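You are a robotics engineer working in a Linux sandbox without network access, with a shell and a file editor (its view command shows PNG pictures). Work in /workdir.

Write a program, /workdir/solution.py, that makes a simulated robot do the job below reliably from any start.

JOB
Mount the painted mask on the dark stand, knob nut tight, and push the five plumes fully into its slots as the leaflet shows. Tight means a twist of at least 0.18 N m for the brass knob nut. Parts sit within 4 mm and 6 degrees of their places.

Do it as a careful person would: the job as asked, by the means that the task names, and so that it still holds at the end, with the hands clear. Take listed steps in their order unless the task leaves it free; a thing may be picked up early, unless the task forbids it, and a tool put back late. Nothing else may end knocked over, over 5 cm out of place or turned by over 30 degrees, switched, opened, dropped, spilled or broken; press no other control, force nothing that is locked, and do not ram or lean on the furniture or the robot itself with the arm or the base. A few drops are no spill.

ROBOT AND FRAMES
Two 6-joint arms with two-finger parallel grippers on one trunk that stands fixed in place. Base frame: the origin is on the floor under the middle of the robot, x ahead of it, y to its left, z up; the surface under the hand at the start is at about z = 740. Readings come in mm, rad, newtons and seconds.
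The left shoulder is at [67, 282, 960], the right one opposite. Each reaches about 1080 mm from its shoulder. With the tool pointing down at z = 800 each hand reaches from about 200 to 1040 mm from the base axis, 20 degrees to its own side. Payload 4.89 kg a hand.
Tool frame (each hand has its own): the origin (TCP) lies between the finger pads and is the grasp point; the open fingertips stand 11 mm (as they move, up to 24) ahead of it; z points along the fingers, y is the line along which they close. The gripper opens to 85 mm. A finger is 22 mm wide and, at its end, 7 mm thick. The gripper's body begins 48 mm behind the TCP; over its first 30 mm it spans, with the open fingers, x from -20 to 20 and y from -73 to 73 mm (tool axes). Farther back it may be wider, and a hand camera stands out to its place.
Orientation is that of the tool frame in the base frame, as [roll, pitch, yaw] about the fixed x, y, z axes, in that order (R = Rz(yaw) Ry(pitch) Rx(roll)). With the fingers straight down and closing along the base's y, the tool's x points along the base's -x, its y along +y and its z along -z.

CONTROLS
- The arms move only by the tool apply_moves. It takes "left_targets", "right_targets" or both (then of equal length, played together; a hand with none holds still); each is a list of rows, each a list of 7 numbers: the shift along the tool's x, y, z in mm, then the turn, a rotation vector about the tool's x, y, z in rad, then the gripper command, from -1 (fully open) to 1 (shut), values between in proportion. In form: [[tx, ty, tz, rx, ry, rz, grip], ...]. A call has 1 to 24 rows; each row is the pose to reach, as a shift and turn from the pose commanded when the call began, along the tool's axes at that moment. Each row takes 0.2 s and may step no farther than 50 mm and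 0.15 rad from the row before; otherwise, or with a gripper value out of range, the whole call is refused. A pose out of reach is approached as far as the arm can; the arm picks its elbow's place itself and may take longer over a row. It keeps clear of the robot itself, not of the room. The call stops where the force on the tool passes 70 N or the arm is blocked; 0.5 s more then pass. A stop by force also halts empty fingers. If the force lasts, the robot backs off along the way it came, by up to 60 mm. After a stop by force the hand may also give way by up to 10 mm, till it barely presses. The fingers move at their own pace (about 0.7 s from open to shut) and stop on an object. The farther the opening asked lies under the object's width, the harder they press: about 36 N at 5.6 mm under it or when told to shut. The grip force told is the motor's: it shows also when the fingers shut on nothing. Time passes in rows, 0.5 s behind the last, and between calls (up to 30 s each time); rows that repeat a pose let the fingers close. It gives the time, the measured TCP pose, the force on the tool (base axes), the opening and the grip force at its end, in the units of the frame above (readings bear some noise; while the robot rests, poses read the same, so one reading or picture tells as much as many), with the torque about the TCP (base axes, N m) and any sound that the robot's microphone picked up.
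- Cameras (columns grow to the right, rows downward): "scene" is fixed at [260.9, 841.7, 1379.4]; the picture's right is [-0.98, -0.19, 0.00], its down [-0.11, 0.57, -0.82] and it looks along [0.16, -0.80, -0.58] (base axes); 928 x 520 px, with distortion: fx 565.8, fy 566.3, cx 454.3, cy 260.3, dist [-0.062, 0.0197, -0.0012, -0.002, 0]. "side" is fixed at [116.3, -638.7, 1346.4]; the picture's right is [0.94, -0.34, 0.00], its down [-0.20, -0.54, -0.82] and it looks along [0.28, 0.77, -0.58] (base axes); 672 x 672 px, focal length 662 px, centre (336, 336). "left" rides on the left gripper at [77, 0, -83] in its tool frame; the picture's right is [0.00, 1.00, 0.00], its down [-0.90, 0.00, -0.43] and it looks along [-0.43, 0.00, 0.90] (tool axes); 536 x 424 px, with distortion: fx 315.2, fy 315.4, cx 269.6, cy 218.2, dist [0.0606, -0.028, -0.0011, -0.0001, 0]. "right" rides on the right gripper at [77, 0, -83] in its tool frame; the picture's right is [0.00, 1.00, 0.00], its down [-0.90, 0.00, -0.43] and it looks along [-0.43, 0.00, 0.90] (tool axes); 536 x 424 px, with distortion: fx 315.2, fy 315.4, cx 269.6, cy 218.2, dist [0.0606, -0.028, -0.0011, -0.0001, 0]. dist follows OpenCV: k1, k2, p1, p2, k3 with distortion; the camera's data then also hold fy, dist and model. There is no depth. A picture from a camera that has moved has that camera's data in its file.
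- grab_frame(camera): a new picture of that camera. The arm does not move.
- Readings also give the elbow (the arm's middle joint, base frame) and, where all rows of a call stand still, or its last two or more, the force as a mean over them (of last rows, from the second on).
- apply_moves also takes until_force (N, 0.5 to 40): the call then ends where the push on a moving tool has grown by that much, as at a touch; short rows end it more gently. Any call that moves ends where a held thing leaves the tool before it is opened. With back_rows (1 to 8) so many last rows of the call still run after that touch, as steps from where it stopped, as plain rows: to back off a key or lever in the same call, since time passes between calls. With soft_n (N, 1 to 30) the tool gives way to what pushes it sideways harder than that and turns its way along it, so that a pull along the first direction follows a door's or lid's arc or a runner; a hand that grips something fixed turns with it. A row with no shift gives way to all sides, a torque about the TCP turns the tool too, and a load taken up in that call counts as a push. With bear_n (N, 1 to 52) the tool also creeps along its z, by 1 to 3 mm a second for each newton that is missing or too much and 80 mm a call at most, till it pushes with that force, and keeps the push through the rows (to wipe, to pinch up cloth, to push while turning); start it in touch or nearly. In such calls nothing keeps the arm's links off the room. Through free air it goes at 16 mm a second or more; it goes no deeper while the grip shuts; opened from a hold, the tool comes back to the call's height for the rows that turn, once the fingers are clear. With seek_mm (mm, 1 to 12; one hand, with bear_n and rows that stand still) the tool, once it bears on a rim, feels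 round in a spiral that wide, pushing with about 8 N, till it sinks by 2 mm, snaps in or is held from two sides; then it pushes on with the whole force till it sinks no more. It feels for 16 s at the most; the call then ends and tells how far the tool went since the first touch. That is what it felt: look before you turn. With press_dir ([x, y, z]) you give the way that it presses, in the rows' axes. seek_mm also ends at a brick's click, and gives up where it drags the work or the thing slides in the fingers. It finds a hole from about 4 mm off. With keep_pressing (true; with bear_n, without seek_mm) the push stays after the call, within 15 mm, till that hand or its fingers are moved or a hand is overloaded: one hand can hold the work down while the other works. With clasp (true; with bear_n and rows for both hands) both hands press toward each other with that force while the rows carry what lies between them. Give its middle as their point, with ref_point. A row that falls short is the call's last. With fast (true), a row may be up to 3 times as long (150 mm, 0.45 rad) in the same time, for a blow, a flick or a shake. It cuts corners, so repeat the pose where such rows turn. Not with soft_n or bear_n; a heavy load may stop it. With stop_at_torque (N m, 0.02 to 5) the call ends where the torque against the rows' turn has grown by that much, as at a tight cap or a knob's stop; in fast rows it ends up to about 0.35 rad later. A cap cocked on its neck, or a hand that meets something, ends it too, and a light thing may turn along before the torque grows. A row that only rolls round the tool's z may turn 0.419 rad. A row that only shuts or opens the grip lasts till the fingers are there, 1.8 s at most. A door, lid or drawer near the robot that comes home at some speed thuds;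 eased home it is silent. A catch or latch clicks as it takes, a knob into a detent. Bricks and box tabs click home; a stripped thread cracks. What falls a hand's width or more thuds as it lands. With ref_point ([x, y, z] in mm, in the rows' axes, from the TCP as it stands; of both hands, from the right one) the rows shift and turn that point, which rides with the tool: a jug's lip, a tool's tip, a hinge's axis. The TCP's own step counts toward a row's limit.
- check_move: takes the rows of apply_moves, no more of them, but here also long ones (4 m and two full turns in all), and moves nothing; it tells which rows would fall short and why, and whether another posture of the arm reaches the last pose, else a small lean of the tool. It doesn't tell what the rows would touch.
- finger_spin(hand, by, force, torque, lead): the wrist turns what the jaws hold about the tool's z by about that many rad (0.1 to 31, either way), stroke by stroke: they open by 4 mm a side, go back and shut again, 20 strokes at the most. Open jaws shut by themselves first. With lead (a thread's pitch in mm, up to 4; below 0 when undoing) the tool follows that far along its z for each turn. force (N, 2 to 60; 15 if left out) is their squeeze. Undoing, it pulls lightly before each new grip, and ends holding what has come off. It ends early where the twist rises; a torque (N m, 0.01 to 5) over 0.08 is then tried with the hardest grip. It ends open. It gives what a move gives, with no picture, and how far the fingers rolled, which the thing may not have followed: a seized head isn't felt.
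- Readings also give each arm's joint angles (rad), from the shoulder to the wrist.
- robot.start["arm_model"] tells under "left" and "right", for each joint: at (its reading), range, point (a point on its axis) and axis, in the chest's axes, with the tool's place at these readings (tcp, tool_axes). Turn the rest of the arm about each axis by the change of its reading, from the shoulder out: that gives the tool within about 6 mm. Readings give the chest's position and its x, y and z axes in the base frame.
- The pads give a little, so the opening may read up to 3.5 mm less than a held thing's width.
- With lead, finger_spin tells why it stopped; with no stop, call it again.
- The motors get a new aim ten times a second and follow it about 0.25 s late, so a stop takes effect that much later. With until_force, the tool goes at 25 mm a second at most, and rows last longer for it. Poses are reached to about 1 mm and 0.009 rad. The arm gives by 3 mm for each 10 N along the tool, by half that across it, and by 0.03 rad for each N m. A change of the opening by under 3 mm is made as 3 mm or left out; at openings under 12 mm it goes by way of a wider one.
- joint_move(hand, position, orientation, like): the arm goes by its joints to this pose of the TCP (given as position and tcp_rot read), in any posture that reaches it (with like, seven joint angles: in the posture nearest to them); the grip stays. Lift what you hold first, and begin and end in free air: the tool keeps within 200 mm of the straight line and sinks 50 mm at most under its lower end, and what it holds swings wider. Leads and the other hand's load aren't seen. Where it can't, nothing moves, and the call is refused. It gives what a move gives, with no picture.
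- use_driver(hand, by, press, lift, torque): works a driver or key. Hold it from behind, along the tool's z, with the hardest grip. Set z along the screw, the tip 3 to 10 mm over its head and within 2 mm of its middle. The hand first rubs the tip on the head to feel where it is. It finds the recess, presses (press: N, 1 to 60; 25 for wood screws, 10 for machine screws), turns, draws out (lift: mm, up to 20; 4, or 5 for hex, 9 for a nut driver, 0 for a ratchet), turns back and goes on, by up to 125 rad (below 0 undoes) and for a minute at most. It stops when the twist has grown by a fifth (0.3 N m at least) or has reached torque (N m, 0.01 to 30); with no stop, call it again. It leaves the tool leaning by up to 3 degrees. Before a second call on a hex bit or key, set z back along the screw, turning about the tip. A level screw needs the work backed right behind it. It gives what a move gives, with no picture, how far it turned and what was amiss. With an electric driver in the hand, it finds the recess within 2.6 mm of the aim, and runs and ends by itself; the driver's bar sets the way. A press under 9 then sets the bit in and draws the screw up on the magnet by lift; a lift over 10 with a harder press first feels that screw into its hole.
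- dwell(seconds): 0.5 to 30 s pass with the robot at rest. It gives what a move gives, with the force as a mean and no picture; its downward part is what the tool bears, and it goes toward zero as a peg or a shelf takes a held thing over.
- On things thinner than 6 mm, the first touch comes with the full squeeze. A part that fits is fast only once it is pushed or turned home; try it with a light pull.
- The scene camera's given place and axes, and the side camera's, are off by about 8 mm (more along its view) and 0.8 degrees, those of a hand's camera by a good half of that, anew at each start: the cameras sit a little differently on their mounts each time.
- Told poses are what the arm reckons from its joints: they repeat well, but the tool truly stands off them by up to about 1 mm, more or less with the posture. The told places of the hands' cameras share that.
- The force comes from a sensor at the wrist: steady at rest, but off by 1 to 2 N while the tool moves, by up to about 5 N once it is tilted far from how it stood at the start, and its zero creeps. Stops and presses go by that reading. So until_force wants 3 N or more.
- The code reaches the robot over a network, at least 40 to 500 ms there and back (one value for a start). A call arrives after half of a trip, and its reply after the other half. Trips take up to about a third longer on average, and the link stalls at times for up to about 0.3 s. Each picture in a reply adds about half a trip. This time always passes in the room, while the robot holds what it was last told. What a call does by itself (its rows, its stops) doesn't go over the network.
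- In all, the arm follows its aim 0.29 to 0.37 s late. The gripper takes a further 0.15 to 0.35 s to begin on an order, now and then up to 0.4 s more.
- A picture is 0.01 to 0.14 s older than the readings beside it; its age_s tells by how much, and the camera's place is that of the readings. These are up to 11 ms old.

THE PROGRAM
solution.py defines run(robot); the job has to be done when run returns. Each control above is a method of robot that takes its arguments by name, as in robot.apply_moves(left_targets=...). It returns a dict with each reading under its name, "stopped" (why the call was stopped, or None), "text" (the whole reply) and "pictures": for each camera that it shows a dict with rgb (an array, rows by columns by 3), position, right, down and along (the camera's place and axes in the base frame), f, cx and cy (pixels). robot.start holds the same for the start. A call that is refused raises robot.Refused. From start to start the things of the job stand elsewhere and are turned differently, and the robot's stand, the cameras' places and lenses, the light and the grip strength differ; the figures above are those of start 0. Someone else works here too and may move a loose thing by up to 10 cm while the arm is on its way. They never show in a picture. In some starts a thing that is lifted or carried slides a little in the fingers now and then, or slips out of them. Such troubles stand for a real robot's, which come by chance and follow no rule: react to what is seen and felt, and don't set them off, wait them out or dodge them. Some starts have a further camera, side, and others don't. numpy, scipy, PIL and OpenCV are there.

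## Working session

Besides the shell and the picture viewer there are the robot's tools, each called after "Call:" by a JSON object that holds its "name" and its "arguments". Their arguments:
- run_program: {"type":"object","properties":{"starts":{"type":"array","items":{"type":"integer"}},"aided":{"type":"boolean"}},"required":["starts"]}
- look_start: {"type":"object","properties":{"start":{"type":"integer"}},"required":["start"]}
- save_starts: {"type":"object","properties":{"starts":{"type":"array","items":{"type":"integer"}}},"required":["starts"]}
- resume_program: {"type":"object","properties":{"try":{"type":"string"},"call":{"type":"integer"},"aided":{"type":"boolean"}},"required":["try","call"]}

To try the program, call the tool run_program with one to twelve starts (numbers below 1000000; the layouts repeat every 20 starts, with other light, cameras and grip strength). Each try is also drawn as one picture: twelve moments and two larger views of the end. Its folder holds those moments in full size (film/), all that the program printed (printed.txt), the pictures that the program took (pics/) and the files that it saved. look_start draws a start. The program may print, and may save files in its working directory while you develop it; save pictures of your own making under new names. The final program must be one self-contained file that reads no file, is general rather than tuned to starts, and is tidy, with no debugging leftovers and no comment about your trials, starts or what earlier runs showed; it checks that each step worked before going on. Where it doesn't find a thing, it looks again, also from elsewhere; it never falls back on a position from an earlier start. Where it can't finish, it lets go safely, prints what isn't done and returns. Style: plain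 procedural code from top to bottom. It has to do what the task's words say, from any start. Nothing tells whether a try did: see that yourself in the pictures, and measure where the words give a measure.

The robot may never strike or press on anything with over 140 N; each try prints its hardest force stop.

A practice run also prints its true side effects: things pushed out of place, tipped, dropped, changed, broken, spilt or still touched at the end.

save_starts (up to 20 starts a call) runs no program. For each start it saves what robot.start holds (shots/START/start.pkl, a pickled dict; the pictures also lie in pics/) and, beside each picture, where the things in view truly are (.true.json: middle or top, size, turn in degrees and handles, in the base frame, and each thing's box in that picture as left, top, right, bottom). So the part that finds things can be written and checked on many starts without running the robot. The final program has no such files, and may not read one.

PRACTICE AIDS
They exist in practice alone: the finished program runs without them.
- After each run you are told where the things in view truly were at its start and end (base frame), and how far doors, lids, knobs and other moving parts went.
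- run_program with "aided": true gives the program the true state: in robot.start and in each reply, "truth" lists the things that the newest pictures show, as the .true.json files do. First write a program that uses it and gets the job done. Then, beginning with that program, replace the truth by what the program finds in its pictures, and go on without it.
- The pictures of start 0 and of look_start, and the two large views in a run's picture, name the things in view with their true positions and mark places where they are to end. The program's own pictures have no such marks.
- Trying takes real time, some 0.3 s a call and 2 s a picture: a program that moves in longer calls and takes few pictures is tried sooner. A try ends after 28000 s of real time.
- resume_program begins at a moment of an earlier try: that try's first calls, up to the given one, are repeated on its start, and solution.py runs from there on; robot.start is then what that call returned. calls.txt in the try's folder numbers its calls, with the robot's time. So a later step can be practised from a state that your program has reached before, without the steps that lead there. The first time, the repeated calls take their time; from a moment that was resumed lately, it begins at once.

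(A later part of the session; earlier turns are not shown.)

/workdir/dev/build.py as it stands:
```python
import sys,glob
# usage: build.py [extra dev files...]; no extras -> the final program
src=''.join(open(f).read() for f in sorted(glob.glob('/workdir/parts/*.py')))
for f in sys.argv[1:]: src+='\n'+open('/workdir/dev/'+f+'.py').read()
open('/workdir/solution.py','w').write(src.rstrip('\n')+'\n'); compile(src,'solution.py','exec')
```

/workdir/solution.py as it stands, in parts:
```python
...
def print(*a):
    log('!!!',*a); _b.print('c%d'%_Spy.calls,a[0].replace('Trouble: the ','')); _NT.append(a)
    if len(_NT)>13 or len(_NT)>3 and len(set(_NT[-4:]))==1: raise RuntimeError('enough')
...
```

View /workdir/runs/016_start65/film.png

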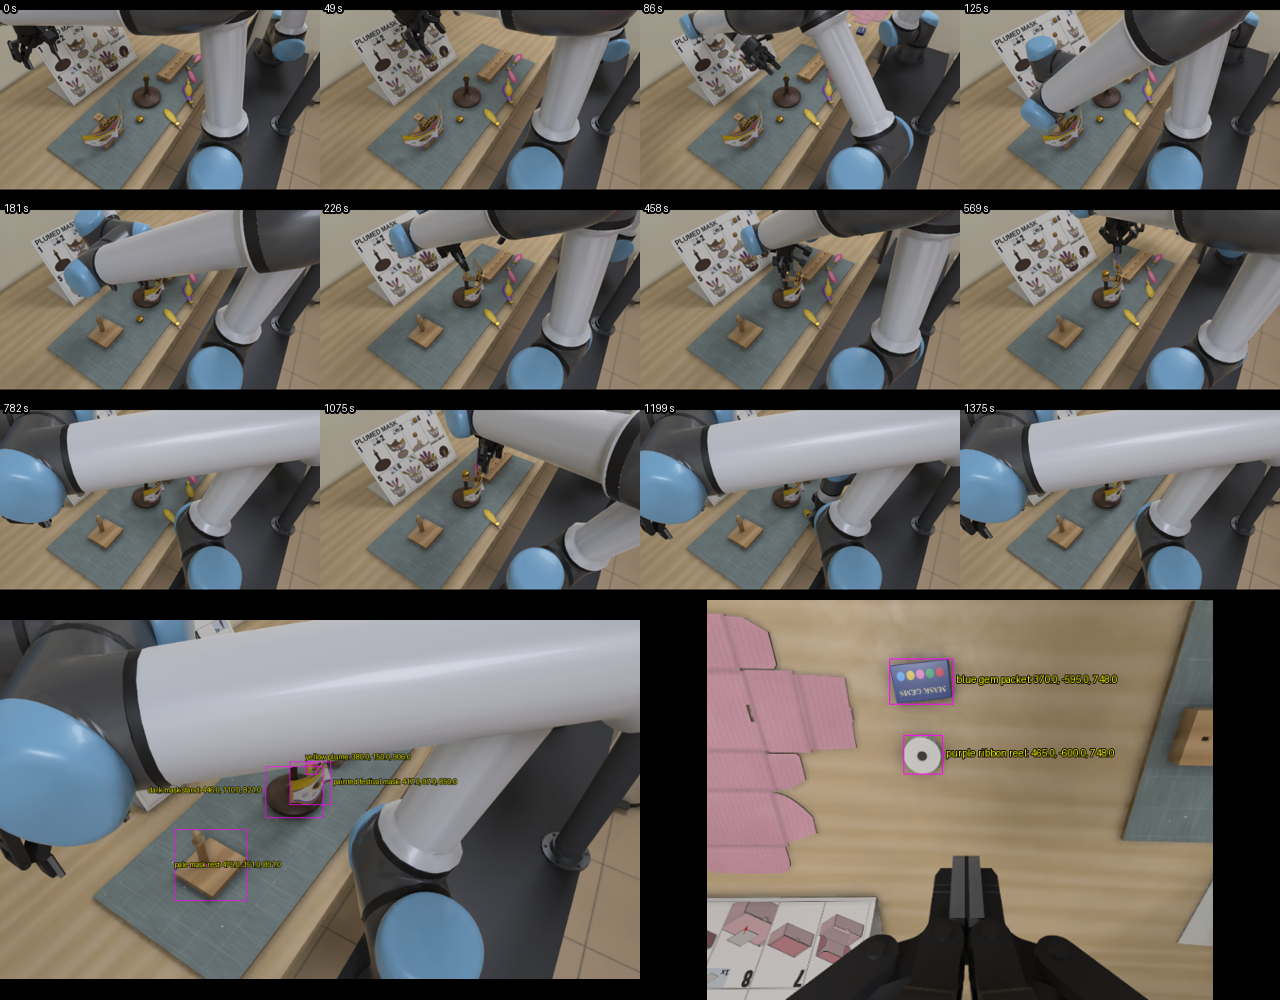

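```bash
cd /workdir && python3 dev/build.py && (python3 -m pyflakes solution.py 2>&1 | head); awk 'length>120 {print FILENAME": "FNR": "length": "$0}' parts/*.py; python3 - <<'E'
import ast,re
s=open('/workdir/solution.py').read(); t=ast.parse(s); names=[]
for n in t.body:
    if isinstance(n,ast.FunctionDef): names.append(n.name)
    if isinstance(n,ast.Assign):
        for x in ast.walk(n.targets[0]):
            if isinstance(x,ast.Name): names.append(x.id)
used={x.id for x in ast.walk(t) if isinstance(x,ast.Name) and isinstance(x.ctx,ast.Load)}
print('unused',[n for n in names if n not in used],'dups',{n for n in names if names.count(n)>1})
for f in t.body:
    if isinstance(f,ast.FunctionDef):
        L={x.id for x in ast.walk(f) if isinstance(x,ast.Name) and isinstance(x.ctx,ast.Load)}
        S={x.id for x in ast.walk(f) if isinstance(x,ast.Name) and isinstance(x.ctx,ast.Store)}|{a.arg for a in f.args.args}
        if S-L-{'_'}: print(f.name,'unused local',S-L-{'_'})
        if S&set(names): print(f.name,'shadows',S&set(names),end='; ')
E
sed -n 1,107p parts/b_solids.py
```

```text
python3.13: No module named pyflakes
parts/f_search.py: 38: 122:                     explained += painted(view, apply(pose, look["quads"][look["paints"] == k]), 2) * likeness(view, paint)
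parts/g_looking.py: 125: 121:     return [name for name in PLUMES + ("nut",) if name in things and name not in state["joined"] and not holder_of(name)]
parts/g_looking.py: 143: 123:             names, views = FIXTURES + PLUMES + ("nut",), overview(apply(things["board"], places), 2, max(12 * attempt, 15))
parts/h_handling.py: 201: 132:         cost += np.where(spare > 0.25, awkwardness(hand, tools) + 0.15 * joint_effort(hand, joints), np.inf) / (1 + (hand == taker))
parts/h_handling.py: 235: 128:     turns = turn(Z, random.uniform(0, 360, 600)) @ turn(Y, random.uniform(115, 180, 600)) @ turn(Z, random.uniform(0, 360, 600))
parts/h_handling.py: 339: 125:         costs = {hand: reach_costs(hand, tools, 0 * index, index / 4 - tilt(tools) / 60, ignore=[dragged]) for hand in HANDS}
parts/i_steps.py: 164: 121:     """Turns the nut down its thread till it is firm, or as firm as the fingers can get it. Tells whether it is tight."""
unused ['run'] dups {'WAYS'}
balls_in shadows {'inside'}; arm_layout shadows {'lift'}; solve_joints shadows {'lift'}; drawn_edges shadows {'look'}; edge_profiles shadows {'look'}; fit_edges shadows {'look'}; sights_of shadows {'look'}; evidence shadows {'look'}; colour_score shadows {'look'}; rest_on shadows {'look'}; guesses shadows {'look'}; search shadows {'look'}; presence shadows {'look'}; refine shadows {'look'}; # ---------------------------------------------------------------- solid shapes
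# Stand, rest, holder and nut have their origin in the middle of their foot, the board in the
# middle of its top and the leaflet in the middle of its lower edge. The mask has it under its
# hub and faces -x. A plume has it where the tang leaves the ferrule, with z toward its tip and
# x across its vane.

PLUME_LENGTH = {"purple": 120.0, "pink": 108.0, "yellow": 94.0}
TANG = 20.0
FERRULE = 18.0
SLOTS = ((0, "purple"), (22, "pink"), (-22, "pink"), (44, "yellow"), (-44, "yellow"))
STAND_SEAT = 112.0
STUD_TOP = 144.0
REST_SEAT = 80.5
SHELL_END = 94.5
HUB_WIDTH = 26.0
HUB_HEIGHT = 20.0
NUT_SEAT = shift(0, 0, HUB_HEIGHT)
NUT_WIDTH = 28.0
NUT_HEIGHT = 19.0
LEAFLET_LEAN = 36.0
CAMERA_MOUNT = pointing([77, 0, -83], [-0.4305, 0, 0.9026], Y)


def slot_frame(angle):
    """Where a plume that is home sits in the mask."""
    return shift(-47, 0, -20.5) @ turn(X, angle) @ shift(0, 0, 52.5) @ turn(Z, 90)


def shell_point(y, z, depth=0.0):
    """A point in the middle of the mask's curved shell, or so far behind it."""
    outward = rows_of(-np.sqrt(111.3 ** 2 - y ** 2), y, 0)
    return rows_of(46, 0, z) + outward - depth * unit(outward)


def shell_top(y):
    return np.interp(abs(y), [0, 5, 10, 15, 20, 30, 45, 60, 70, 80, 90, SHELL_END],
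                     [35.3, 29.7, 25.9, 23.2, 21.1, 19.8, 19.3, 20.4, 22.1, 24.5, 29.2, 31.9])


def shell_bottom(y):
    return np.interp(abs(y), [0, 15, 30, 50, 60, 70, 80, 87, SHELL_END],
                     [-49.4, -46.7, -52.9, -60, -57.5, -52.5, -42.9, -31.2, -27])


def vane_outline(colour):
    """Heights along a plume, and the half width of its vane there."""
    share = np.array([0, 0.08, 0.2, 0.36, 0.52, 0.64, 0.76, 0.88, 1])
    half = np.array([5.7, 9.2, 12.3, 15.0, 16.5, 15.7, 13.2, 9.2, 0])
    return FERRULE + share * (PLUME_LENGTH[colour] - FERRULE), half


def box(x, y, z, pose=np.eye(4)):
    """A box from its three spans, as its pose and half sizes."""
    spans = np.array([x, y, z], float)
    return pose @ frame(spans.mean(1)), np.ptp(spans, axis=1) / 2


def bar(a, b, across, half_across, half_thick):
    a, b = np.array(a, float), np.array(b, float)
    return pointing((a + b) / 2, b - a, across), np.array([half_across, half_thick, length(b - a) / 2])


def drum(radius, z, count=4):
    """Boxes that together fill an upright cylinder."""
    a, b = radius * np.cos(np.pi / 2 / count), radius * np.sin(np.pi / 2 / count)
    return [box((-a, a), (-b, b), z, turn(Z, 180 * k / count)) for k in range(count)]


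def placed(pose, boxes):
    return [(pose @ own, half) for own, half in boxes]


def plume_boxes(colour):
    z, half = vane_outline(colour)
    half = (half[:-1] + half[1:]) / 2
    return [box((-3.6, 3.6), (-1.6, 1.6), (-TANG, 0)), box((-7, 7), (-6, 6), (0, 14)),
            box((-6, 6), (-3, 3), (14, FERRULE))] + [
        box((-w, w), (-1.3, 1.3), (low, high)) for low, high, w in zip(z, z[1:], half)]


def mask_boxes():
    boxes = [box((-13, 13), (-13, 13), (0, HUB_HEIGHT)), box((-64, -13), (-11, 11), (0, 7)),
             box((-76, -65), (-5, 5), (-54, -25)), box((-54.5, -52), (-28, 28), (0, 20))]
    boxes += [box((-7, 7), (-5, 5), (-23, 0), slot_frame(angle)) for angle, _ in SLOTS]
    ends = np.array([4, 14, 28, 42, 56, 68, 78, 87, 94.5])
    ends = np.concatenate([-ends[::-1], ends])
    for a, b in zip(ends, ends[1:]):
        top, bottom = shell_top((a + b) / 2), shell_bottom((a + b) / 2)
        middle = (top + bottom) / 2
        boxes.append(bar(shell_point(a, middle), shell_point(b, middle), Z, top - middle - 1, 1.2))
    return boxes


SOLID = {
    "board": [box((-160, 160), (-400, 400), (-9, 0))],
    "leaflet": [box((0, 8), (-212, 212), (0, 330), turn(Y, LEAFLET_LEAN)),
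                box((60, 195), (-212, 212), (0, 80))],
    "holder": [box((-34, 34), (-115, 115), (0, 26))],
    "rest": [box((-62, 31), (-50, 50), (0, 14)), box((-5, 5), (-5, 5), (REST_SEAT, 105))]
    + drum(11, (14, REST_SEAT), 3),
    "stand": drum(62, (0, 15), 8) + drum(38, (13, 19)) + drum(10, (19, 104), 3)
    + drum(13, (104, STAND_SEAT), 3) + drum(3, (128, STUD_TOP), 2)
    + [box((-5, 5), (-5, 5), (STAND_SEAT, 128))],
    "nut": drum(14, (0, 16), 6) + drum(11.5, (16, NUT_HEIGHT)),
    "mask": mask_boxes(),
    **{colour: plume_boxes(colour) for colour in PLUME_LENGTH},
}
```

```bash
cd /workdir && ls && wc -l parts/*.py solution.py && cat dev/ed.py dev/build.py
```

```text
data
dev
parts
pics
runs
shots
solution.py
start0
   148 parts/a_frames.py
   176 parts/b_solids.py
   345 parts/c_motion.py
   141 parts/d_meshes.py
   181 parts/e_vision.py
   172 parts/f_search.py
   211 parts/g_looking.py
   377 parts/h_handling.py
   297 parts/i_steps.py
  2048 solution.py
  4096 total
def sub(f,a,b):
    import glob
    f=glob.glob('/workdir/parts/'+f+'*')[0] if len(f)==1 else f
    s=open(f).read(); assert s.count(a)==1,(f,s.count(a),a); open(f,'w').write(s.replace(a,b))
def redef(f,name,new):
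    import glob,re
    f=glob.glob('/workdir/parts/'+f+'*')[0]; s=open(f).read()
    m=re.search(r'^def '+name+r'\(.*?(?=\n\n\n|\Z)',s,re.S|re.M); assert m,name
    open(f,'w').write(s[:m.start()]+new.strip('\n')+s[m.end():] if new.strip() else s[:m.start()]+s[m.end()+3:])
import sys,glob
# usage: build.py [extra dev files...]; no extras -> the final program
src=''.join(open(f).read() for f in sorted(glob.glob('/workdir/parts/*.py')))
for f in sys.argv[1:]: src+='\n'+open('/workdir/dev/'+f+'.py').read()
open('/workdir/solution.py','w').write(src.rstrip('\n')+'\n'); compile(src,'solution.py','exec')
```

```bash
cd /workdir && cat parts/a_frames.py parts/b_solids.py parts/c_motion.py
```

```text
"""Mount the painted mask on its stand, tighten the knob nut and push in the five plumes.

Lengths are in mm and poses are 4 x 4 matrices. The file reads from top to bottom: frames,
shapes, arm motion, vision, handling, and last the steps of the leaflet.
"""
import re

import cv2
import numpy as np
from scipy.sparse.csgraph import dijkstra
from scipy.spatial.distance import cdist
from scipy.spatial.transform import Rotation

TABLE_Z = 740.0
BOARD_Z = TABLE_Z + 9
HANDS = ("left", "right")
OTHER = {"left": "right", "right": "left"}
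X, Y, Z = np.eye(3)

state = {}   # the robot, its last readings, and what each hand was told and holds
things = {}  # name -> pose in the base frame, of all that has been found


class Trouble(Exception):
    """A step did not go as planned."""


# ---------------------------------------------------------------- frames

def length(v):
    return np.linalg.norm(v, axis=-1)


def unit(v):
    return np.asarray(v, float) / (length(v)[..., None] + 1e-12)


def rows_of(*columns):
    """Stacks numbers or arrays as the last axis."""
    return np.stack(np.broadcast_arrays(*columns), -1).astype(float)


def grid(*values):
    """All combinations of the values, as one flat array for each."""
    return [a.ravel().astype(float) for a in np.meshgrid(*values, indexing="ij")]


def frame(position, axes=np.eye(3)):
    position = np.asarray(position, float)
    pose = np.zeros(np.broadcast_shapes(position.shape[:-1], axes.shape[:-2]) + (4, 4))
    pose[..., :3, :3], pose[..., :3, 3], pose[..., 3, 3] = axes, position, 1
    return pose


def shift(x, y, z):
    return frame(rows_of(x, y, z))


def nudge(six):
    """The pose for a shift and a rotation vector."""
    six = np.asarray(six, float)
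    return frame(six[..., :3], Rotation.from_rotvec(six[..., 3:]).as_matrix())


def as_six(pose):
    return np.concatenate([spot(pose), Rotation.from_matrix(pose[..., :3, :3]).as_rotvec()], -1)


def turn(axis, degrees):
    return frame([0, 0, 0], Rotation.from_rotvec(np.radians(degrees)[..., None] * axis).as_matrix())


def pointing(position, z, x):
    """The pose with this z axis, and its x axis as near to x as can be."""
    z = unit(z)
    y = unit(np.cross(z, x))
    return frame(position, rows_of(np.cross(y, z), y, z))


def spot(pose):
    return pose[..., :3, 3]


def inverse(pose):
    return np.linalg.inv(pose)


def rotate(pose, vectors):
    return vectors @ np.swapaxes(pose[..., :3, :3], -1, -2)


def apply(pose, points):
    return rotate(pose, points) + pose[..., None, :3, 3]


def angle_between(a, b):
    """The turn from one pose to another, in degrees."""
    trace = (a[..., :3, :3] * b[..., :3, :3]).sum((-1, -2))
    return np.degrees(np.arccos(np.clip((trace - 1) / 2, -1, 1)))


def tilt(pose):
    return np.degrees(np.arccos(np.clip(pose[..., 2, 2], -1, 1)))


def heading(pose):
    return np.degrees(np.arctan2(pose[..., 1, 0], pose[..., 0, 0]))


# ---------------------------------------------------------------- what is known of the things

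def kind_of(name):
    return name.split()[0]


def holder_of(name):
    return next((hand for hand in HANDS if state["held"][hand] == name), None)


def levelled(mask):
    """A seated mask's pose without the droop that the play on the peg allows."""
    return frame(spot(mask) + 8 * (mask[:3, 2] - Z)) @ turn(Z, heading(mask))


def locate(name, pose):
    """Notes where a thing is. All that is joined to the mask goes with it, though the stand stays upright."""
    things[name] = pose
    if holder_of(name):
        state["in hand"][holder_of(name)] = inverse(state["tool"][holder_of(name)]) @ pose
    if name == "mask":
        for other, joint in state["joined"].items():
            things[other] = (levelled(pose) if other == "stand" else pose) @ joint


def forget(name):
    """Forgets where a thing is, and all that is joined to it."""
    assembly = ["mask", *state["joined"]]
    for one in assembly if name in assembly else [name]:
        state["last seen"][one] = things.pop(one)
    if holder_of(name):
        state["held"][holder_of(name)] = None


def lose(name, why):
    forget(name)
    raise Trouble(f"the {name} {why}")


# ---------------------------------------------------------------- solid shapes
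# Stand, rest, holder and nut have their origin in the middle of their foot, the board in the
# middle of its top and the leaflet in the middle of its lower edge. The mask has it under its
# hub and faces -x. A plume has it where the tang leaves the ferrule, with z toward its tip and
# x across its vane.

PLUME_LENGTH = {"purple": 120.0, "pink": 108.0, "yellow": 94.0}
TANG = 20.0
FERRULE = 18.0
SLOTS = ((0, "purple"), (22, "pink"), (-22, "pink"), (44, "yellow"), (-44, "yellow"))
STAND_SEAT = 112.0
STUD_TOP = 144.0
REST_SEAT = 80.5
SHELL_END = 94.5
HUB_WIDTH = 26.0
HUB_HEIGHT = 20.0
NUT_SEAT = shift(0, 0, HUB_HEIGHT)
NUT_WIDTH = 28.0
NUT_HEIGHT = 19.0
LEAFLET_LEAN = 36.0
CAMERA_MOUNT = pointing([77, 0, -83], [-0.4305, 0, 0.9026], Y)


def slot_frame(angle):
    """Where a plume that is home sits in the mask."""
    return shift(-47, 0, -20.5) @ turn(X, angle) @ shift(0, 0, 52.5) @ turn(Z, 90)


def shell_point(y, z, depth=0.0):
    """A point in the middle of the mask's curved shell, or so far behind it."""
    outward = rows_of(-np.sqrt(111.3 ** 2 - y ** 2), y, 0)
    return rows_of(46, 0, z) + outward - depth * unit(outward)


def shell_top(y):
    return np.interp(abs(y), [0, 5, 10, 15, 20, 30, 45, 60, 70, 80, 90, SHELL_END],
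                     [35.3, 29.7, 25.9, 23.2, 21.1, 19.8, 19.3, 20.4, 22.1, 24.5, 29.2, 31.9])


def shell_bottom(y):
    return np.interp(abs(y), [0, 15, 30, 50, 60, 70, 80, 87, SHELL_END],
                     [-49.4, -46.7, -52.9, -60, -57.5, -52.5, -42.9, -31.2, -27])


def vane_outline(colour):
    """Heights along a plume, and the half width of its vane there."""
    share = np.array([0, 0.08, 0.2, 0.36, 0.52, 0.64, 0.76, 0.88, 1])
    half = np.array([5.7, 9.2, 12.3, 15.0, 16.5, 15.7, 13.2, 9.2, 0])
    return FERRULE + share * (PLUME_LENGTH[colour] - FERRULE), half


def box(x, y, z, pose=np.eye(4)):
    """A box from its three spans, as its pose and half sizes."""
    spans = np.array([x, y, z], float)
    return pose @ frame(spans.mean(1)), np.ptp(spans, axis=1) / 2


def bar(a, b, across, half_across, half_thick):
    a, b = np.array(a, float), np.array(b, float)
    return pointing((a + b) / 2, b - a, across), np.array([half_across, half_thick, length(b - a) / 2])


def drum(radius, z, count=4):
    """Boxes that together fill an upright cylinder."""
    a, b = radius * np.cos(np.pi / 2 / count), radius * np.sin(np.pi / 2 / count)
    return [box((-a, a), (-b, b), z, turn(Z, 180 * k / count)) for k in range(count)]


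def placed(pose, boxes):
    return [(pose @ own, half) for own, half in boxes]


def plume_boxes(colour):
    z, half = vane_outline(colour)
    half = (half[:-1] + half[1:]) / 2
    return [box((-3.6, 3.6), (-1.6, 1.6), (-TANG, 0)), box((-7, 7), (-6, 6), (0, 14)),
            box((-6, 6), (-3, 3), (14, FERRULE))] + [
        box((-w, w), (-1.3, 1.3), (low, high)) for low, high, w in zip(z, z[1:], half)]


def mask_boxes():
    boxes = [box((-13, 13), (-13, 13), (0, HUB_HEIGHT)), box((-64, -13), (-11, 11), (0, 7)),
             box((-76, -65), (-5, 5), (-54, -25)), box((-54.5, -52), (-28, 28), (0, 20))]
    boxes += [box((-7, 7), (-5, 5), (-23, 0), slot_frame(angle)) for angle, _ in SLOTS]
    ends = np.array([4, 14, 28, 42, 56, 68, 78, 87, 94.5])
    ends = np.concatenate([-ends[::-1], ends])
    for a, b in zip(ends, ends[1:]):
        top, bottom = shell_top((a + b) / 2), shell_bottom((a + b) / 2)
        middle = (top + bottom) / 2
        boxes.append(bar(shell_point(a, middle), shell_point(b, middle), Z, top - middle - 1, 1.2))
    return boxes


SOLID = {
    "board": [box((-160, 160), (-400, 400), (-9, 0))],
    "leaflet": [box((0, 8), (-212, 212), (0, 330), turn(Y, LEAFLET_LEAN)),
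                box((60, 195), (-212, 212), (0, 80))],
    "holder": [box((-34, 34), (-115, 115), (0, 26))],
    "rest": [box((-62, 31), (-50, 50), (0, 14)), box((-5, 5), (-5, 5), (REST_SEAT, 105))]
    + drum(11, (14, REST_SEAT), 3),
    "stand": drum(62, (0, 15), 8) + drum(38, (13, 19)) + drum(10, (19, 104), 3)
    + drum(13, (104, STAND_SEAT), 3) + drum(3, (128, STUD_TOP), 2)
    + [box((-5, 5), (-5, 5), (STAND_SEAT, 128))],
    "nut": drum(14, (0, 16), 6) + drum(11.5, (16, NUT_HEIGHT)),
    "mask": mask_boxes(),
    **{colour: plume_boxes(colour) for colour in PLUME_LENGTH},
}
TABLE = box((180, 1400), (-2000, 1000), (TABLE_Z - 60, TABLE_Z))
TRUNK = [box((-150, 175), (-560, 560), (600, 810)), box((-190, 10), (-60, 60), (600, 2000))]


def fingertip(opening):
    """How far the fingertips stand ahead of the TCP."""
    return np.sqrt(57.5 ** 2 - (opening / 2 - 5.7) ** 2) - 33.05


def finger_boxes(opening):
    tip, inner = fingertip(opening), opening / 2
    boxes = []
    for side in (1, -1):
        boxes += [box((-11, 11), (side * inner, side * (inner + 7)), (tip - 37.5, tip)),
                  box((-8, 8), (side * (inner + 5), side * (inner + 12)), (tip - 40, tip - 7)),
                  bar((0, side * (inner + 8), tip - 11), (0, side * (inner + 28), tip - 47), X, 10, 4)]
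    return boxes


def body_boxes(opening):
    """The gripper behind its fingers, with the hand camera."""
    tip, inner = fingertip(opening), opening / 2
    boxes = [box((-20, 20), (-25, 25), (-62, -48)), box((-20, 20), (-40, 40), (-100, -62)),
             box((-36, 36), (-36, 36), (-205, -97)), box((-57, -30), (-18, 18), (-126, -84)),
             bar((35, 0, -120), (75, 0, -102), Y, 8, 7), box((-18, 18), (-15, 15), (-29, 1), CAMERA_MOUNT)]
    for side in (1, -1):
        knuckle, elbow = (0, side * (inner + 7.5), tip - 44.5), (0, side * (inner + 25.5), tip - 51)
        boxes += [box((-19, 19), (side * (inner + 1), side * (inner + 14)), (tip - 51, tip - 38)),
                  box((-14, 14), (side * (inner + 14), side * (inner + 32)), (tip - 58, tip - 43)),
                  bar(knuckle, (0, side * 13.2, -77.5), X, 19, 6),
                  bar(elbow, (0, side * (58 + opening / 14), -72 - opening / 4), X, 14, 8)]
    return boxes


def balls_in(boxes, corners=True):
    """Spheres (x, y, z, radius) that fill the boxes."""
    balls = []
    for pose, half in boxes:
        radius = half.min()
        counts = np.ceil(2 * (half - radius) / max(1.4 * radius, 6)).astype(int) + 1
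        inside = grid(*[np.linspace(-h, h, n) for h, n in zip(half - radius, counts)])
        balls.append(rows_of(*apply(pose, rows_of(*inside)).T, radius))
        if corners:
            balls.append(rows_of(*apply(pose, rows_of(*grid(*zip(-half, half)))).T, 0))
    return np.concatenate(balls)


def box_distance(points, half):
    outside = np.abs(points) - half
    return length(np.maximum(outside, 0)) + np.minimum(outside.max(-1), 0)


def gap(poses, balls, boxes, far=40.0):
    """For each pose, the least distance from the spheres that ride on it to the boxes."""
    least = np.full(len(poses), far)
    middle = (balls[:, :3].min(0, keepdims=True) + balls[:, :3].max(0)) / 2
    reach = (length(balls[:, :3] - middle) + balls[:, 3]).max()
    for pose, half in boxes:
        local = inverse(pose) @ poses
        near = (box_distance(apply(local, middle)[:, 0], half) - reach < least) & (least > -12)
        if near.any():
            distance = box_distance(apply(local[near], balls[:, :3]), half) - balls[:, 3]
            least[near] = np.minimum(least[near], distance.min(1))
    return least


BALLS = {kind: balls_in(SOLID[kind]) for kind in ("mask", "nut", *PLUME_LENGTH)}


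# ---------------------------------------------------------------- the arms

UPPER_ARM, FOREARM, ARM_OFFSET, WRIST_LINK, TOOL_LINK = 425.0, 392.0, 134.0, 100.0, 242.0
REAL_JOINTS = [0, 1, 3, 4, 5, 6]
SIDE = {"left": 1, "right": -1}
TOOL_DOWN = turn(Y, 180)
SAFE_Z = BOARD_Z + 330


def reading(hand, what):
    return np.array(state["reply"][f"{hand}_{what}"], float)


def tool_pose(hand):
    return state["tool"][hand]


def joints_now(hand):
    return reading(hand, "joint angles")[REAL_JOINTS]


def opening_now(hand):
    return float(np.clip(reading(hand, "width"), 0, 86))


def arm_layout(hand, joints):
    """For rows of joint angles: the tool's poses, and the links as (from, to, radius)."""
    side, base = SIDE[hand], state["base"][hand]
    pan, lift, bend, pitch, swing, roll = joints.T[:, :, None]
    out = np.cos(pan) * X - side * np.sin(pan) * Y
    inward = -side * np.cross(Z, out)
    elbow = base + UPPER_ARM * (np.sin(lift) * out + np.cos(lift) * Z)
    wrist = elbow + FOREARM * (np.sin(lift + bend) * out + np.cos(lift + bend) * Z)
    dip = lift + bend - pitch
    link = np.cos(dip) * out - np.sin(dip) * Z
    along = np.cos(swing) * inward - np.sin(swing) * (np.sin(dip) * out + np.cos(dip) * Z)
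    across = side * np.sin(roll) * np.cross(along, link) - np.cos(roll) * link
    corner = wrist + ARM_OFFSET * inward
    head = corner + WRIST_LINK * link
    links = [(base + 0 * out, base + 138 * inward, 68), (base + 138 * inward, elbow + 138 * inward, 58),
             (elbow + 138 * inward, elbow, 64), (elbow, wrist, 48), (wrist - 15 * inward, corner, 46),
             (corner - 20 * link, head, 46), (head - 20 * along, head + 60 * along, 46)]
    return pointing(head + TOOL_LINK * along, along, across), links


def link_balls(links):
    """Middles (pose, ball, 3) and radii of spheres along the links."""
    middles, radii = [], []
    for a, b, radius in links:
        for share in np.linspace(0, 1, int(length(b - a).max() / 45) + 2):
            middles.append(a + share * (b - a))
            radii.append(radius)
    return np.stack(middles, 1), np.array(radii, float)


def solve_joints(hand, poses):
    """Joint angles for tool poses, elbow up, and how far (rad) they stay from any limit."""
    side, along, across = SIDE[hand], poses[:, :3, 2], poses[:, :3, 0]
    head = spot(poses) - TOOL_LINK * along - state["base"][hand]
    radius = np.maximum(length(head[:, :2]), ARM_OFFSET)
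    bearing = np.arctan2(head[:, 1], head[:, 0]) + side * np.arcsin(ARM_OFFSET / radius)
    out = rows_of(np.cos(bearing), np.sin(bearing), 0)
    swing = np.arccos(np.clip(-side * (along * np.cross(Z, out)).sum(1), -1, 1))
    dip = np.arctan2(-(along * out).sum(1), -along[:, 2])
    link = np.cos(dip)[:, None] * out - np.sin(dip)[:, None] * Z
    ahead, up = ((head - WRIST_LINK * link) * out).sum(1), (head - WRIST_LINK * link)[:, 2]
    cosine = (ahead ** 2 + up ** 2 - UPPER_ARM ** 2 - FOREARM ** 2) / (2 * UPPER_ARM * FOREARM)
    bend = np.arccos(np.clip(cosine, -1, 1))
    lift = np.arctan2(ahead, up) - np.arctan2(FOREARM * np.sin(bend), UPPER_ARM + FOREARM * np.cos(bend))
    roll = np.arctan2(side * (across * np.cross(along, link)).sum(1), -(across * link).sum(1))
    joints = rows_of(-side * bearing, lift, bend, lift + bend - dip, swing, roll)
    low, high = state["range"][hand].T
    spare = np.minimum(joints - low, high - joints).min(1)
    return joints, np.min([spare, swing - 0.3, 2.75 - swing, bend - 0.35, (radius - 190) / 200], 0)


def hand_boxes(hand, pose=None):
    opening = opening_now(hand)
    return placed(tool_pose(hand) if pose is None else pose, finger_boxes(opening) + body_boxes(opening))


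def thing_boxes(names):
    return [one for name in names for one in placed(things[name], SOLID[kind_of(name)])]


def clearance(hand, joints, opening=None, ignore=(), partner=None):
    """Room (mm) left round fingers and load; the bulkier parts must leave more than that.

    The other hand counts where it is, or else in each of the partner's poses.
    """
    opening = opening_now(hand) if opening is None else opening
    load, other = state["held"][hand], OTHER[hand]
    poses, links = arm_layout(hand, joints)
    middles, radii = link_balls(links[2:])
    boxes = TRUNK + [TABLE] + thing_boxes(name for name in things if name not in (load, *ignore))
    room = np.full(len(joints), 40.0)
    bulk = np.array([[0, 0, 0, 45], [0, 0, -70, 70], [0, 0, -130, 50], [82, 0, -96, 28]], float)
    bulk_middles = apply(poses, bulk[:, :3])
    for pose in [tool_pose(other)] if partner is None else partner:
        boxes += hand_boxes(other, pose)
        theirs, their_radii = link_balls(arm_layout(other, solve_joints(other, pose[None])[0])[1])
        ours = np.concatenate([middles, bulk_middles], 1)
        apart = (cdist(ours.reshape(-1, 3), theirs[0]) - their_radii).min(1).reshape(len(joints), -1)
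        room = np.minimum(room, (apart - np.r_[radii, bulk[:, 3]]).min(1) - 20)
    upper, upper_radii = link_balls(links[:4])
    folded = length(bulk_middles[:, :, None] - upper[:, None]) - upper_radii - bulk[:, 3:]
    room = np.minimum(room, folded.min((1, 2)))
    for pose, half in boxes:
        if cdist(middles.reshape(-1, 3), spot(pose)[None]).min() < length(half) + 120:
            room = np.minimum(room, (box_distance(apply(inverse(pose), middles), half) - radii).min(1) - 12)
    room = np.minimum(room, gap(poses, balls_in(body_boxes(opening), corners=False), boxes, 46.0) - 6)
    room = np.minimum(room, gap(poses, balls_in(finger_boxes(opening)), boxes))
    if load and load not in ignore:
        room = np.minimum(room, gap(poses @ state["in hand"][hand], BALLS[kind_of(load)], boxes))
    return room


def note(reply):
    """Takes in new readings; what the hands hold rides along with them."""
    state["reply"] = reply
    for hand, name in state["held"].items():
        axes = Rotation.from_euler("xyz", reading(hand, "tcp_rot")).as_matrix()
        state["tool"][hand] = frame(reading(hand, "position"), axes)
        if name:
            things[name] = tool_pose(hand) @ state["in hand"][hand]


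def play(hand, poses, **options):
    """Moves through the poses, one a row. Tells whether the move was stopped on its way."""
    grip = float(np.clip(1 - state["opening"][hand] / 42.5, -1, 1))
    while len(poses):
        rows = as_six(inverse(state["aim"][hand]) @ poses[:24])
        rows = rows[np.cumsum(length(rows[:, 3:]) > 1.5) == 0]
        targets = [row + [grip] for row in rows.tolist()]
        note(state["robot"].apply_moves(**{f"{hand}_targets": targets}, **options))
        stopped = state["reply"]["stopped"]
        state["aim"][hand] = tool_pose(hand) if stopped or "bear_n" in options else poses[len(rows) - 1]
        for one, name in state["held"].items():
            if name and (f"({one} hand): the held thing left" in (stopped or "") or opening_now(one) < 0.5):
                lose(name, "slipped out of the fingers")
        if stopped:
            return True
        poses = poses[len(rows):]
    return False


def set_opening(hand, opening):
    if opening != state["opening"][hand]:
        state["opening"][hand] = opening
        play(hand, state["aim"][hand][None])


def straight(start, goal, step, step_degrees):
    """Poses from one to another, the first left out."""
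    count = max(length(spot(goal) - spot(start)) / step, angle_between(start, goal) / step_degrees)
    shares = np.linspace(0, 1, int(count) + 2)[1:, None]
    return start @ nudge(shares * as_six(inverse(start) @ goal))


def slide(hand, goal, force=8.0, step=20.0):
    """Goes slowly and straight. Tells whether it met that much force on the way."""
    return play(hand, straight(state["aim"][hand], goal, step, 5), until_force=force)


def swing_path(hand, start, goal):
    """Close poses along a straight line, turned as the joints would turn them; None if too far."""
    ends = solve_joints(hand, np.array([start, goal]))[0]
    count = max(length(spot(goal) - spot(start)) / 12, np.abs(ends[1] - ends[0]).sum() / 0.06)
    shares = np.linspace(0, 1, int(count) + 2)[:, None]
    poses = arm_layout(hand, ends[0] + shares * (ends[1] - ends[0]))[0]
    poses[:, :3, 3] = spot(start) + shares * (spot(goal) - spot(start))
    joints, spare = solve_joints(hand, poses)
    if spare.min() < min(0.02, spare[0] - 0.01) or np.abs(np.diff(joints, axis=0)).max() > 0.2:
        return None
    return poses


def room_at(hand, pose, **scene):
    return clearance(hand, solve_joints(hand, pose[None])[0], **scene)[0]


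def free_leg(hand, ends, rooms, margin):
    """Close poses between two ends that keep the margin, or near an end as much room as it has; else None."""
    poses = swing_path(hand, *ends)
    if poses is None:
        return None
    joints, steps = solve_joints(hand, poses)[0], np.arange(len(poses))
    needed = np.minimum(margin, np.minimum(rooms[0] + steps, max(rooms[1], 0) + steps[::-1]) - 2)
    free = all((clearance(hand, joints[part]) >= needed[part]).all() for part in (np.s_[1::6], np.s_[:]))
    return poses if free else None


def plan_route(hand, goal, margin, detours):
    """Legs of a short and free way to the goal, or None. It runs high, if need be by earlier or random stops."""
    ends, random = np.array([state["aim"][hand], goal]), state["random"]
    all_known = all(name in things for name in ("leaflet", "stand", "mask"))
    high = BOARD_Z + 190 if all_known else SAFE_Z
    raised = [shift(0, 0, z - pose[2, 3]) @ pose for pose in ends for z in high + np.array([0, 50, 110, 180])
              if z > pose[2, 3] + 15]
    far = np.geomspace(90, 15, detours)[:, None]
    aside = (frame(far[..., None] * random.normal([0, 0.7 * SIDE[hand], 0.6], 1, (detours, 1, 3))) @ ends
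             @ shift(0, 0, -far * random.uniform(0, 1.5, (detours, 1)))).reshape(-1, 4, 4)
    aside[::5, :3, :3] = TOOL_DOWN[:3, :3]
    stops = np.array([*ends, *raised, *ends @ shift(0, 0, -60), parking(hand), *state["trail"][hand][-8:], *aside])
    joints, spare = solve_joints(hand, stops)
    rooms = clearance(hand, joints)
    usable = (rooms > margin) & (spare > 0.05) | (np.arange(len(stops)) < 2)
    stops, joints, rooms = stops[usable], joints[usable], rooms[usable]
    low = stops[:, 2, 3] < high - 16
    low_run = (low | low[:, None]) * np.maximum(cdist(stops[:, :2, 3], stops[:, :2, 3]) - 40, 0)
    cost = 80 + cdist(spot(stops), spot(stops)) + 100 * cdist(joints, joints) + low_run * (5 if all_known else 50)
    legs = {}
    for _ in range(40 + 4 * detours):
        onward, route = dijkstra(cost, indices=1, return_predecessors=True)[1], [0]
        while route[-1] > 1 or len(route) == 1:
            route.append(onward[route[-1]])
        if route[-1] != 1:
            break
        for a, b in zip(route, route[1:]):
            if (a, b) not in legs:
                legs[a, b] = free_leg(hand, stops[[a, b]], rooms[[a, b]], margin)
            if legs[a, b] is None:
                cost[a, b] = cost[b, a] = np.inf
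                cost[[a, b]] += 40
                break
        else:
            return [legs[pair] for pair in zip(route, route[1:])]
    return None


def thin_out(poses, step):
    """Keeps as few of the close poses as the length of a row allows, with a soft start and end."""
    kept = [0]
    for k in range(2, len(poses)):
        share = 0.55 if len(kept) == 1 or k > len(poses) - 3 else 1
        last = poses[kept[-1]]
        if length(spot(poses[k] - last)) > share * step or angle_between(last, poses[k]) > share * 7.5:
            kept.append(k - 1)
    return poses[kept[1:] + [-1]]


def is_idle(hand):
    return not state["held"][hand] and state["pressing"] != hand


def out_of_the_way(hand):
    """Where a hand will be while the other one works, as that one's partner."""
    return [parking(hand) if is_idle(hand) else tool_pose(hand)]


def way_to(hand, goal, margin=14.0):
    """Legs of a way through free air, or None. Sends the other arm aside if it is in the way."""
    other = OTHER[hand]
    may_yield = is_idle(other) and not is_parked(other)
    crowded = may_yield and room_at(hand, goal) < min(room_at(hand, goal, partner=[]), margin)
    legs = None if crowded else plan_route(hand, goal, margin, 0)
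    if legs is None and may_yield:
        follow(other, plan_route(other, parking(other), margin, 30) or [])
    return legs or plan_route(hand, goal, margin, 30) or plan_route(hand, goal, margin / 3, 60)


def travel(hand, goal):
    legs = way_to(hand, goal)
    if legs is None:
        raise Trouble(f"the {hand} arm finds no free way")
    follow(hand, legs)


def follow(hand, legs):
    for leg in legs:
        state["trail"][hand].append(leg[0])
        if play(hand, thin_out(leg, 37 if state["held"][hand] else 49)):
            raise Trouble(f"the {hand} arm was stopped on its way")
        drift = as_six(inverse(state["aim"][hand]) @ tool_pose(hand))
        if length(drift[:3]) > 9 or length(drift[3:]) > 0.06:
            state["aim"][hand] = tool_pose(hand)
            raise Trouble(f"the {hand} arm fell short of its aim")
        state["aim"][hand] = state["aim"][hand] @ nudge(0.2 * drift)


def parking(hand):
    return shift(430, 540 * SIDE[hand], SAFE_Z) @ TOOL_DOWN


def is_parked(hand):
    return length(spot(tool_pose(hand) - parking(hand))) < 10


def park(hand):
    if not is_parked(hand):
        travel(hand, parking(hand))


def joint_effort(hand, joints):
    return np.abs(joints - joints_now(hand)).max(-1)


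def awkwardness(hand, tools):
    """A cost for tool poses that lean, most of all where the wrist crosses to the other arm's side."""
    return ((180 - tilt(tools)) / 55) ** 2 - SIDE[hand] * spot(tools @ shift(0, 0, -TOOL_LINK))[..., 1] / 400


def easiest(hand, goals, cost, margin, openings):
    """The cheapest goal in reach that leaves so much room at each of the openings, or None."""
    joints, spare = solve_joints(hand, goals)
    order = np.argsort(cost + 0.25 * joint_effort(hand, joints) + 2 * ramp(spare, 0.4, 0.08))
    order = order[spare[order] > 0.08]
    for batch in np.array_split(order, len(order) // 24 + 1):
        for opening in openings:
            if len(batch):
                batch = batch[clearance(hand, joints[batch], opening, partner=out_of_the_way(OTHER[hand])) >= margin]
        if len(batch):
            return goals[batch[0]]
    return None


def travel_to_any(hand, goals, cost, margin, openings):
    """Goes to the easiest of the goals that a way leads to. Tells whether there was one."""
    for _ in range(4):
        goal = easiest(hand, goals, cost, margin, openings)
        if goal is None:
            break
        legs = way_to(hand, goal)
        if legs:
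            follow(hand, legs)
            return True
        cost = cost + 4 * ramp(length(spot(goals - goal)) + angle_between(goals, goal), 250, 0)
    return False


def wake_up(robot):
    things.clear()
    model, chest = robot.start["arm_model"], np.array(robot.start["chest position"])
    state.update({
        "robot": robot, "random": np.random.default_rng(0), "setbacks": 0, "checked": False,
        "base": {hand: chest + model[hand]["point"][0] for hand in HANDS},
        "range": {hand: np.array(model[hand]["range"])[REAL_JOINTS] for hand in HANDS},
        "tool": {}, "opening": dict.fromkeys(HANDS, 85), "held": dict.fromkeys(HANDS), "in hand": {},
        "grip": {}, "pressing": None, "joined": {}, "last seen": {}, "trail": {hand: [] for hand in HANDS},
        "camera": {hand: {"mount": CAMERA_MOUNT, "told": [], "gain": np.ones(3)} for hand in HANDS},
    })
    note(robot.start)
    state["aim"] = dict(state["tool"])
```

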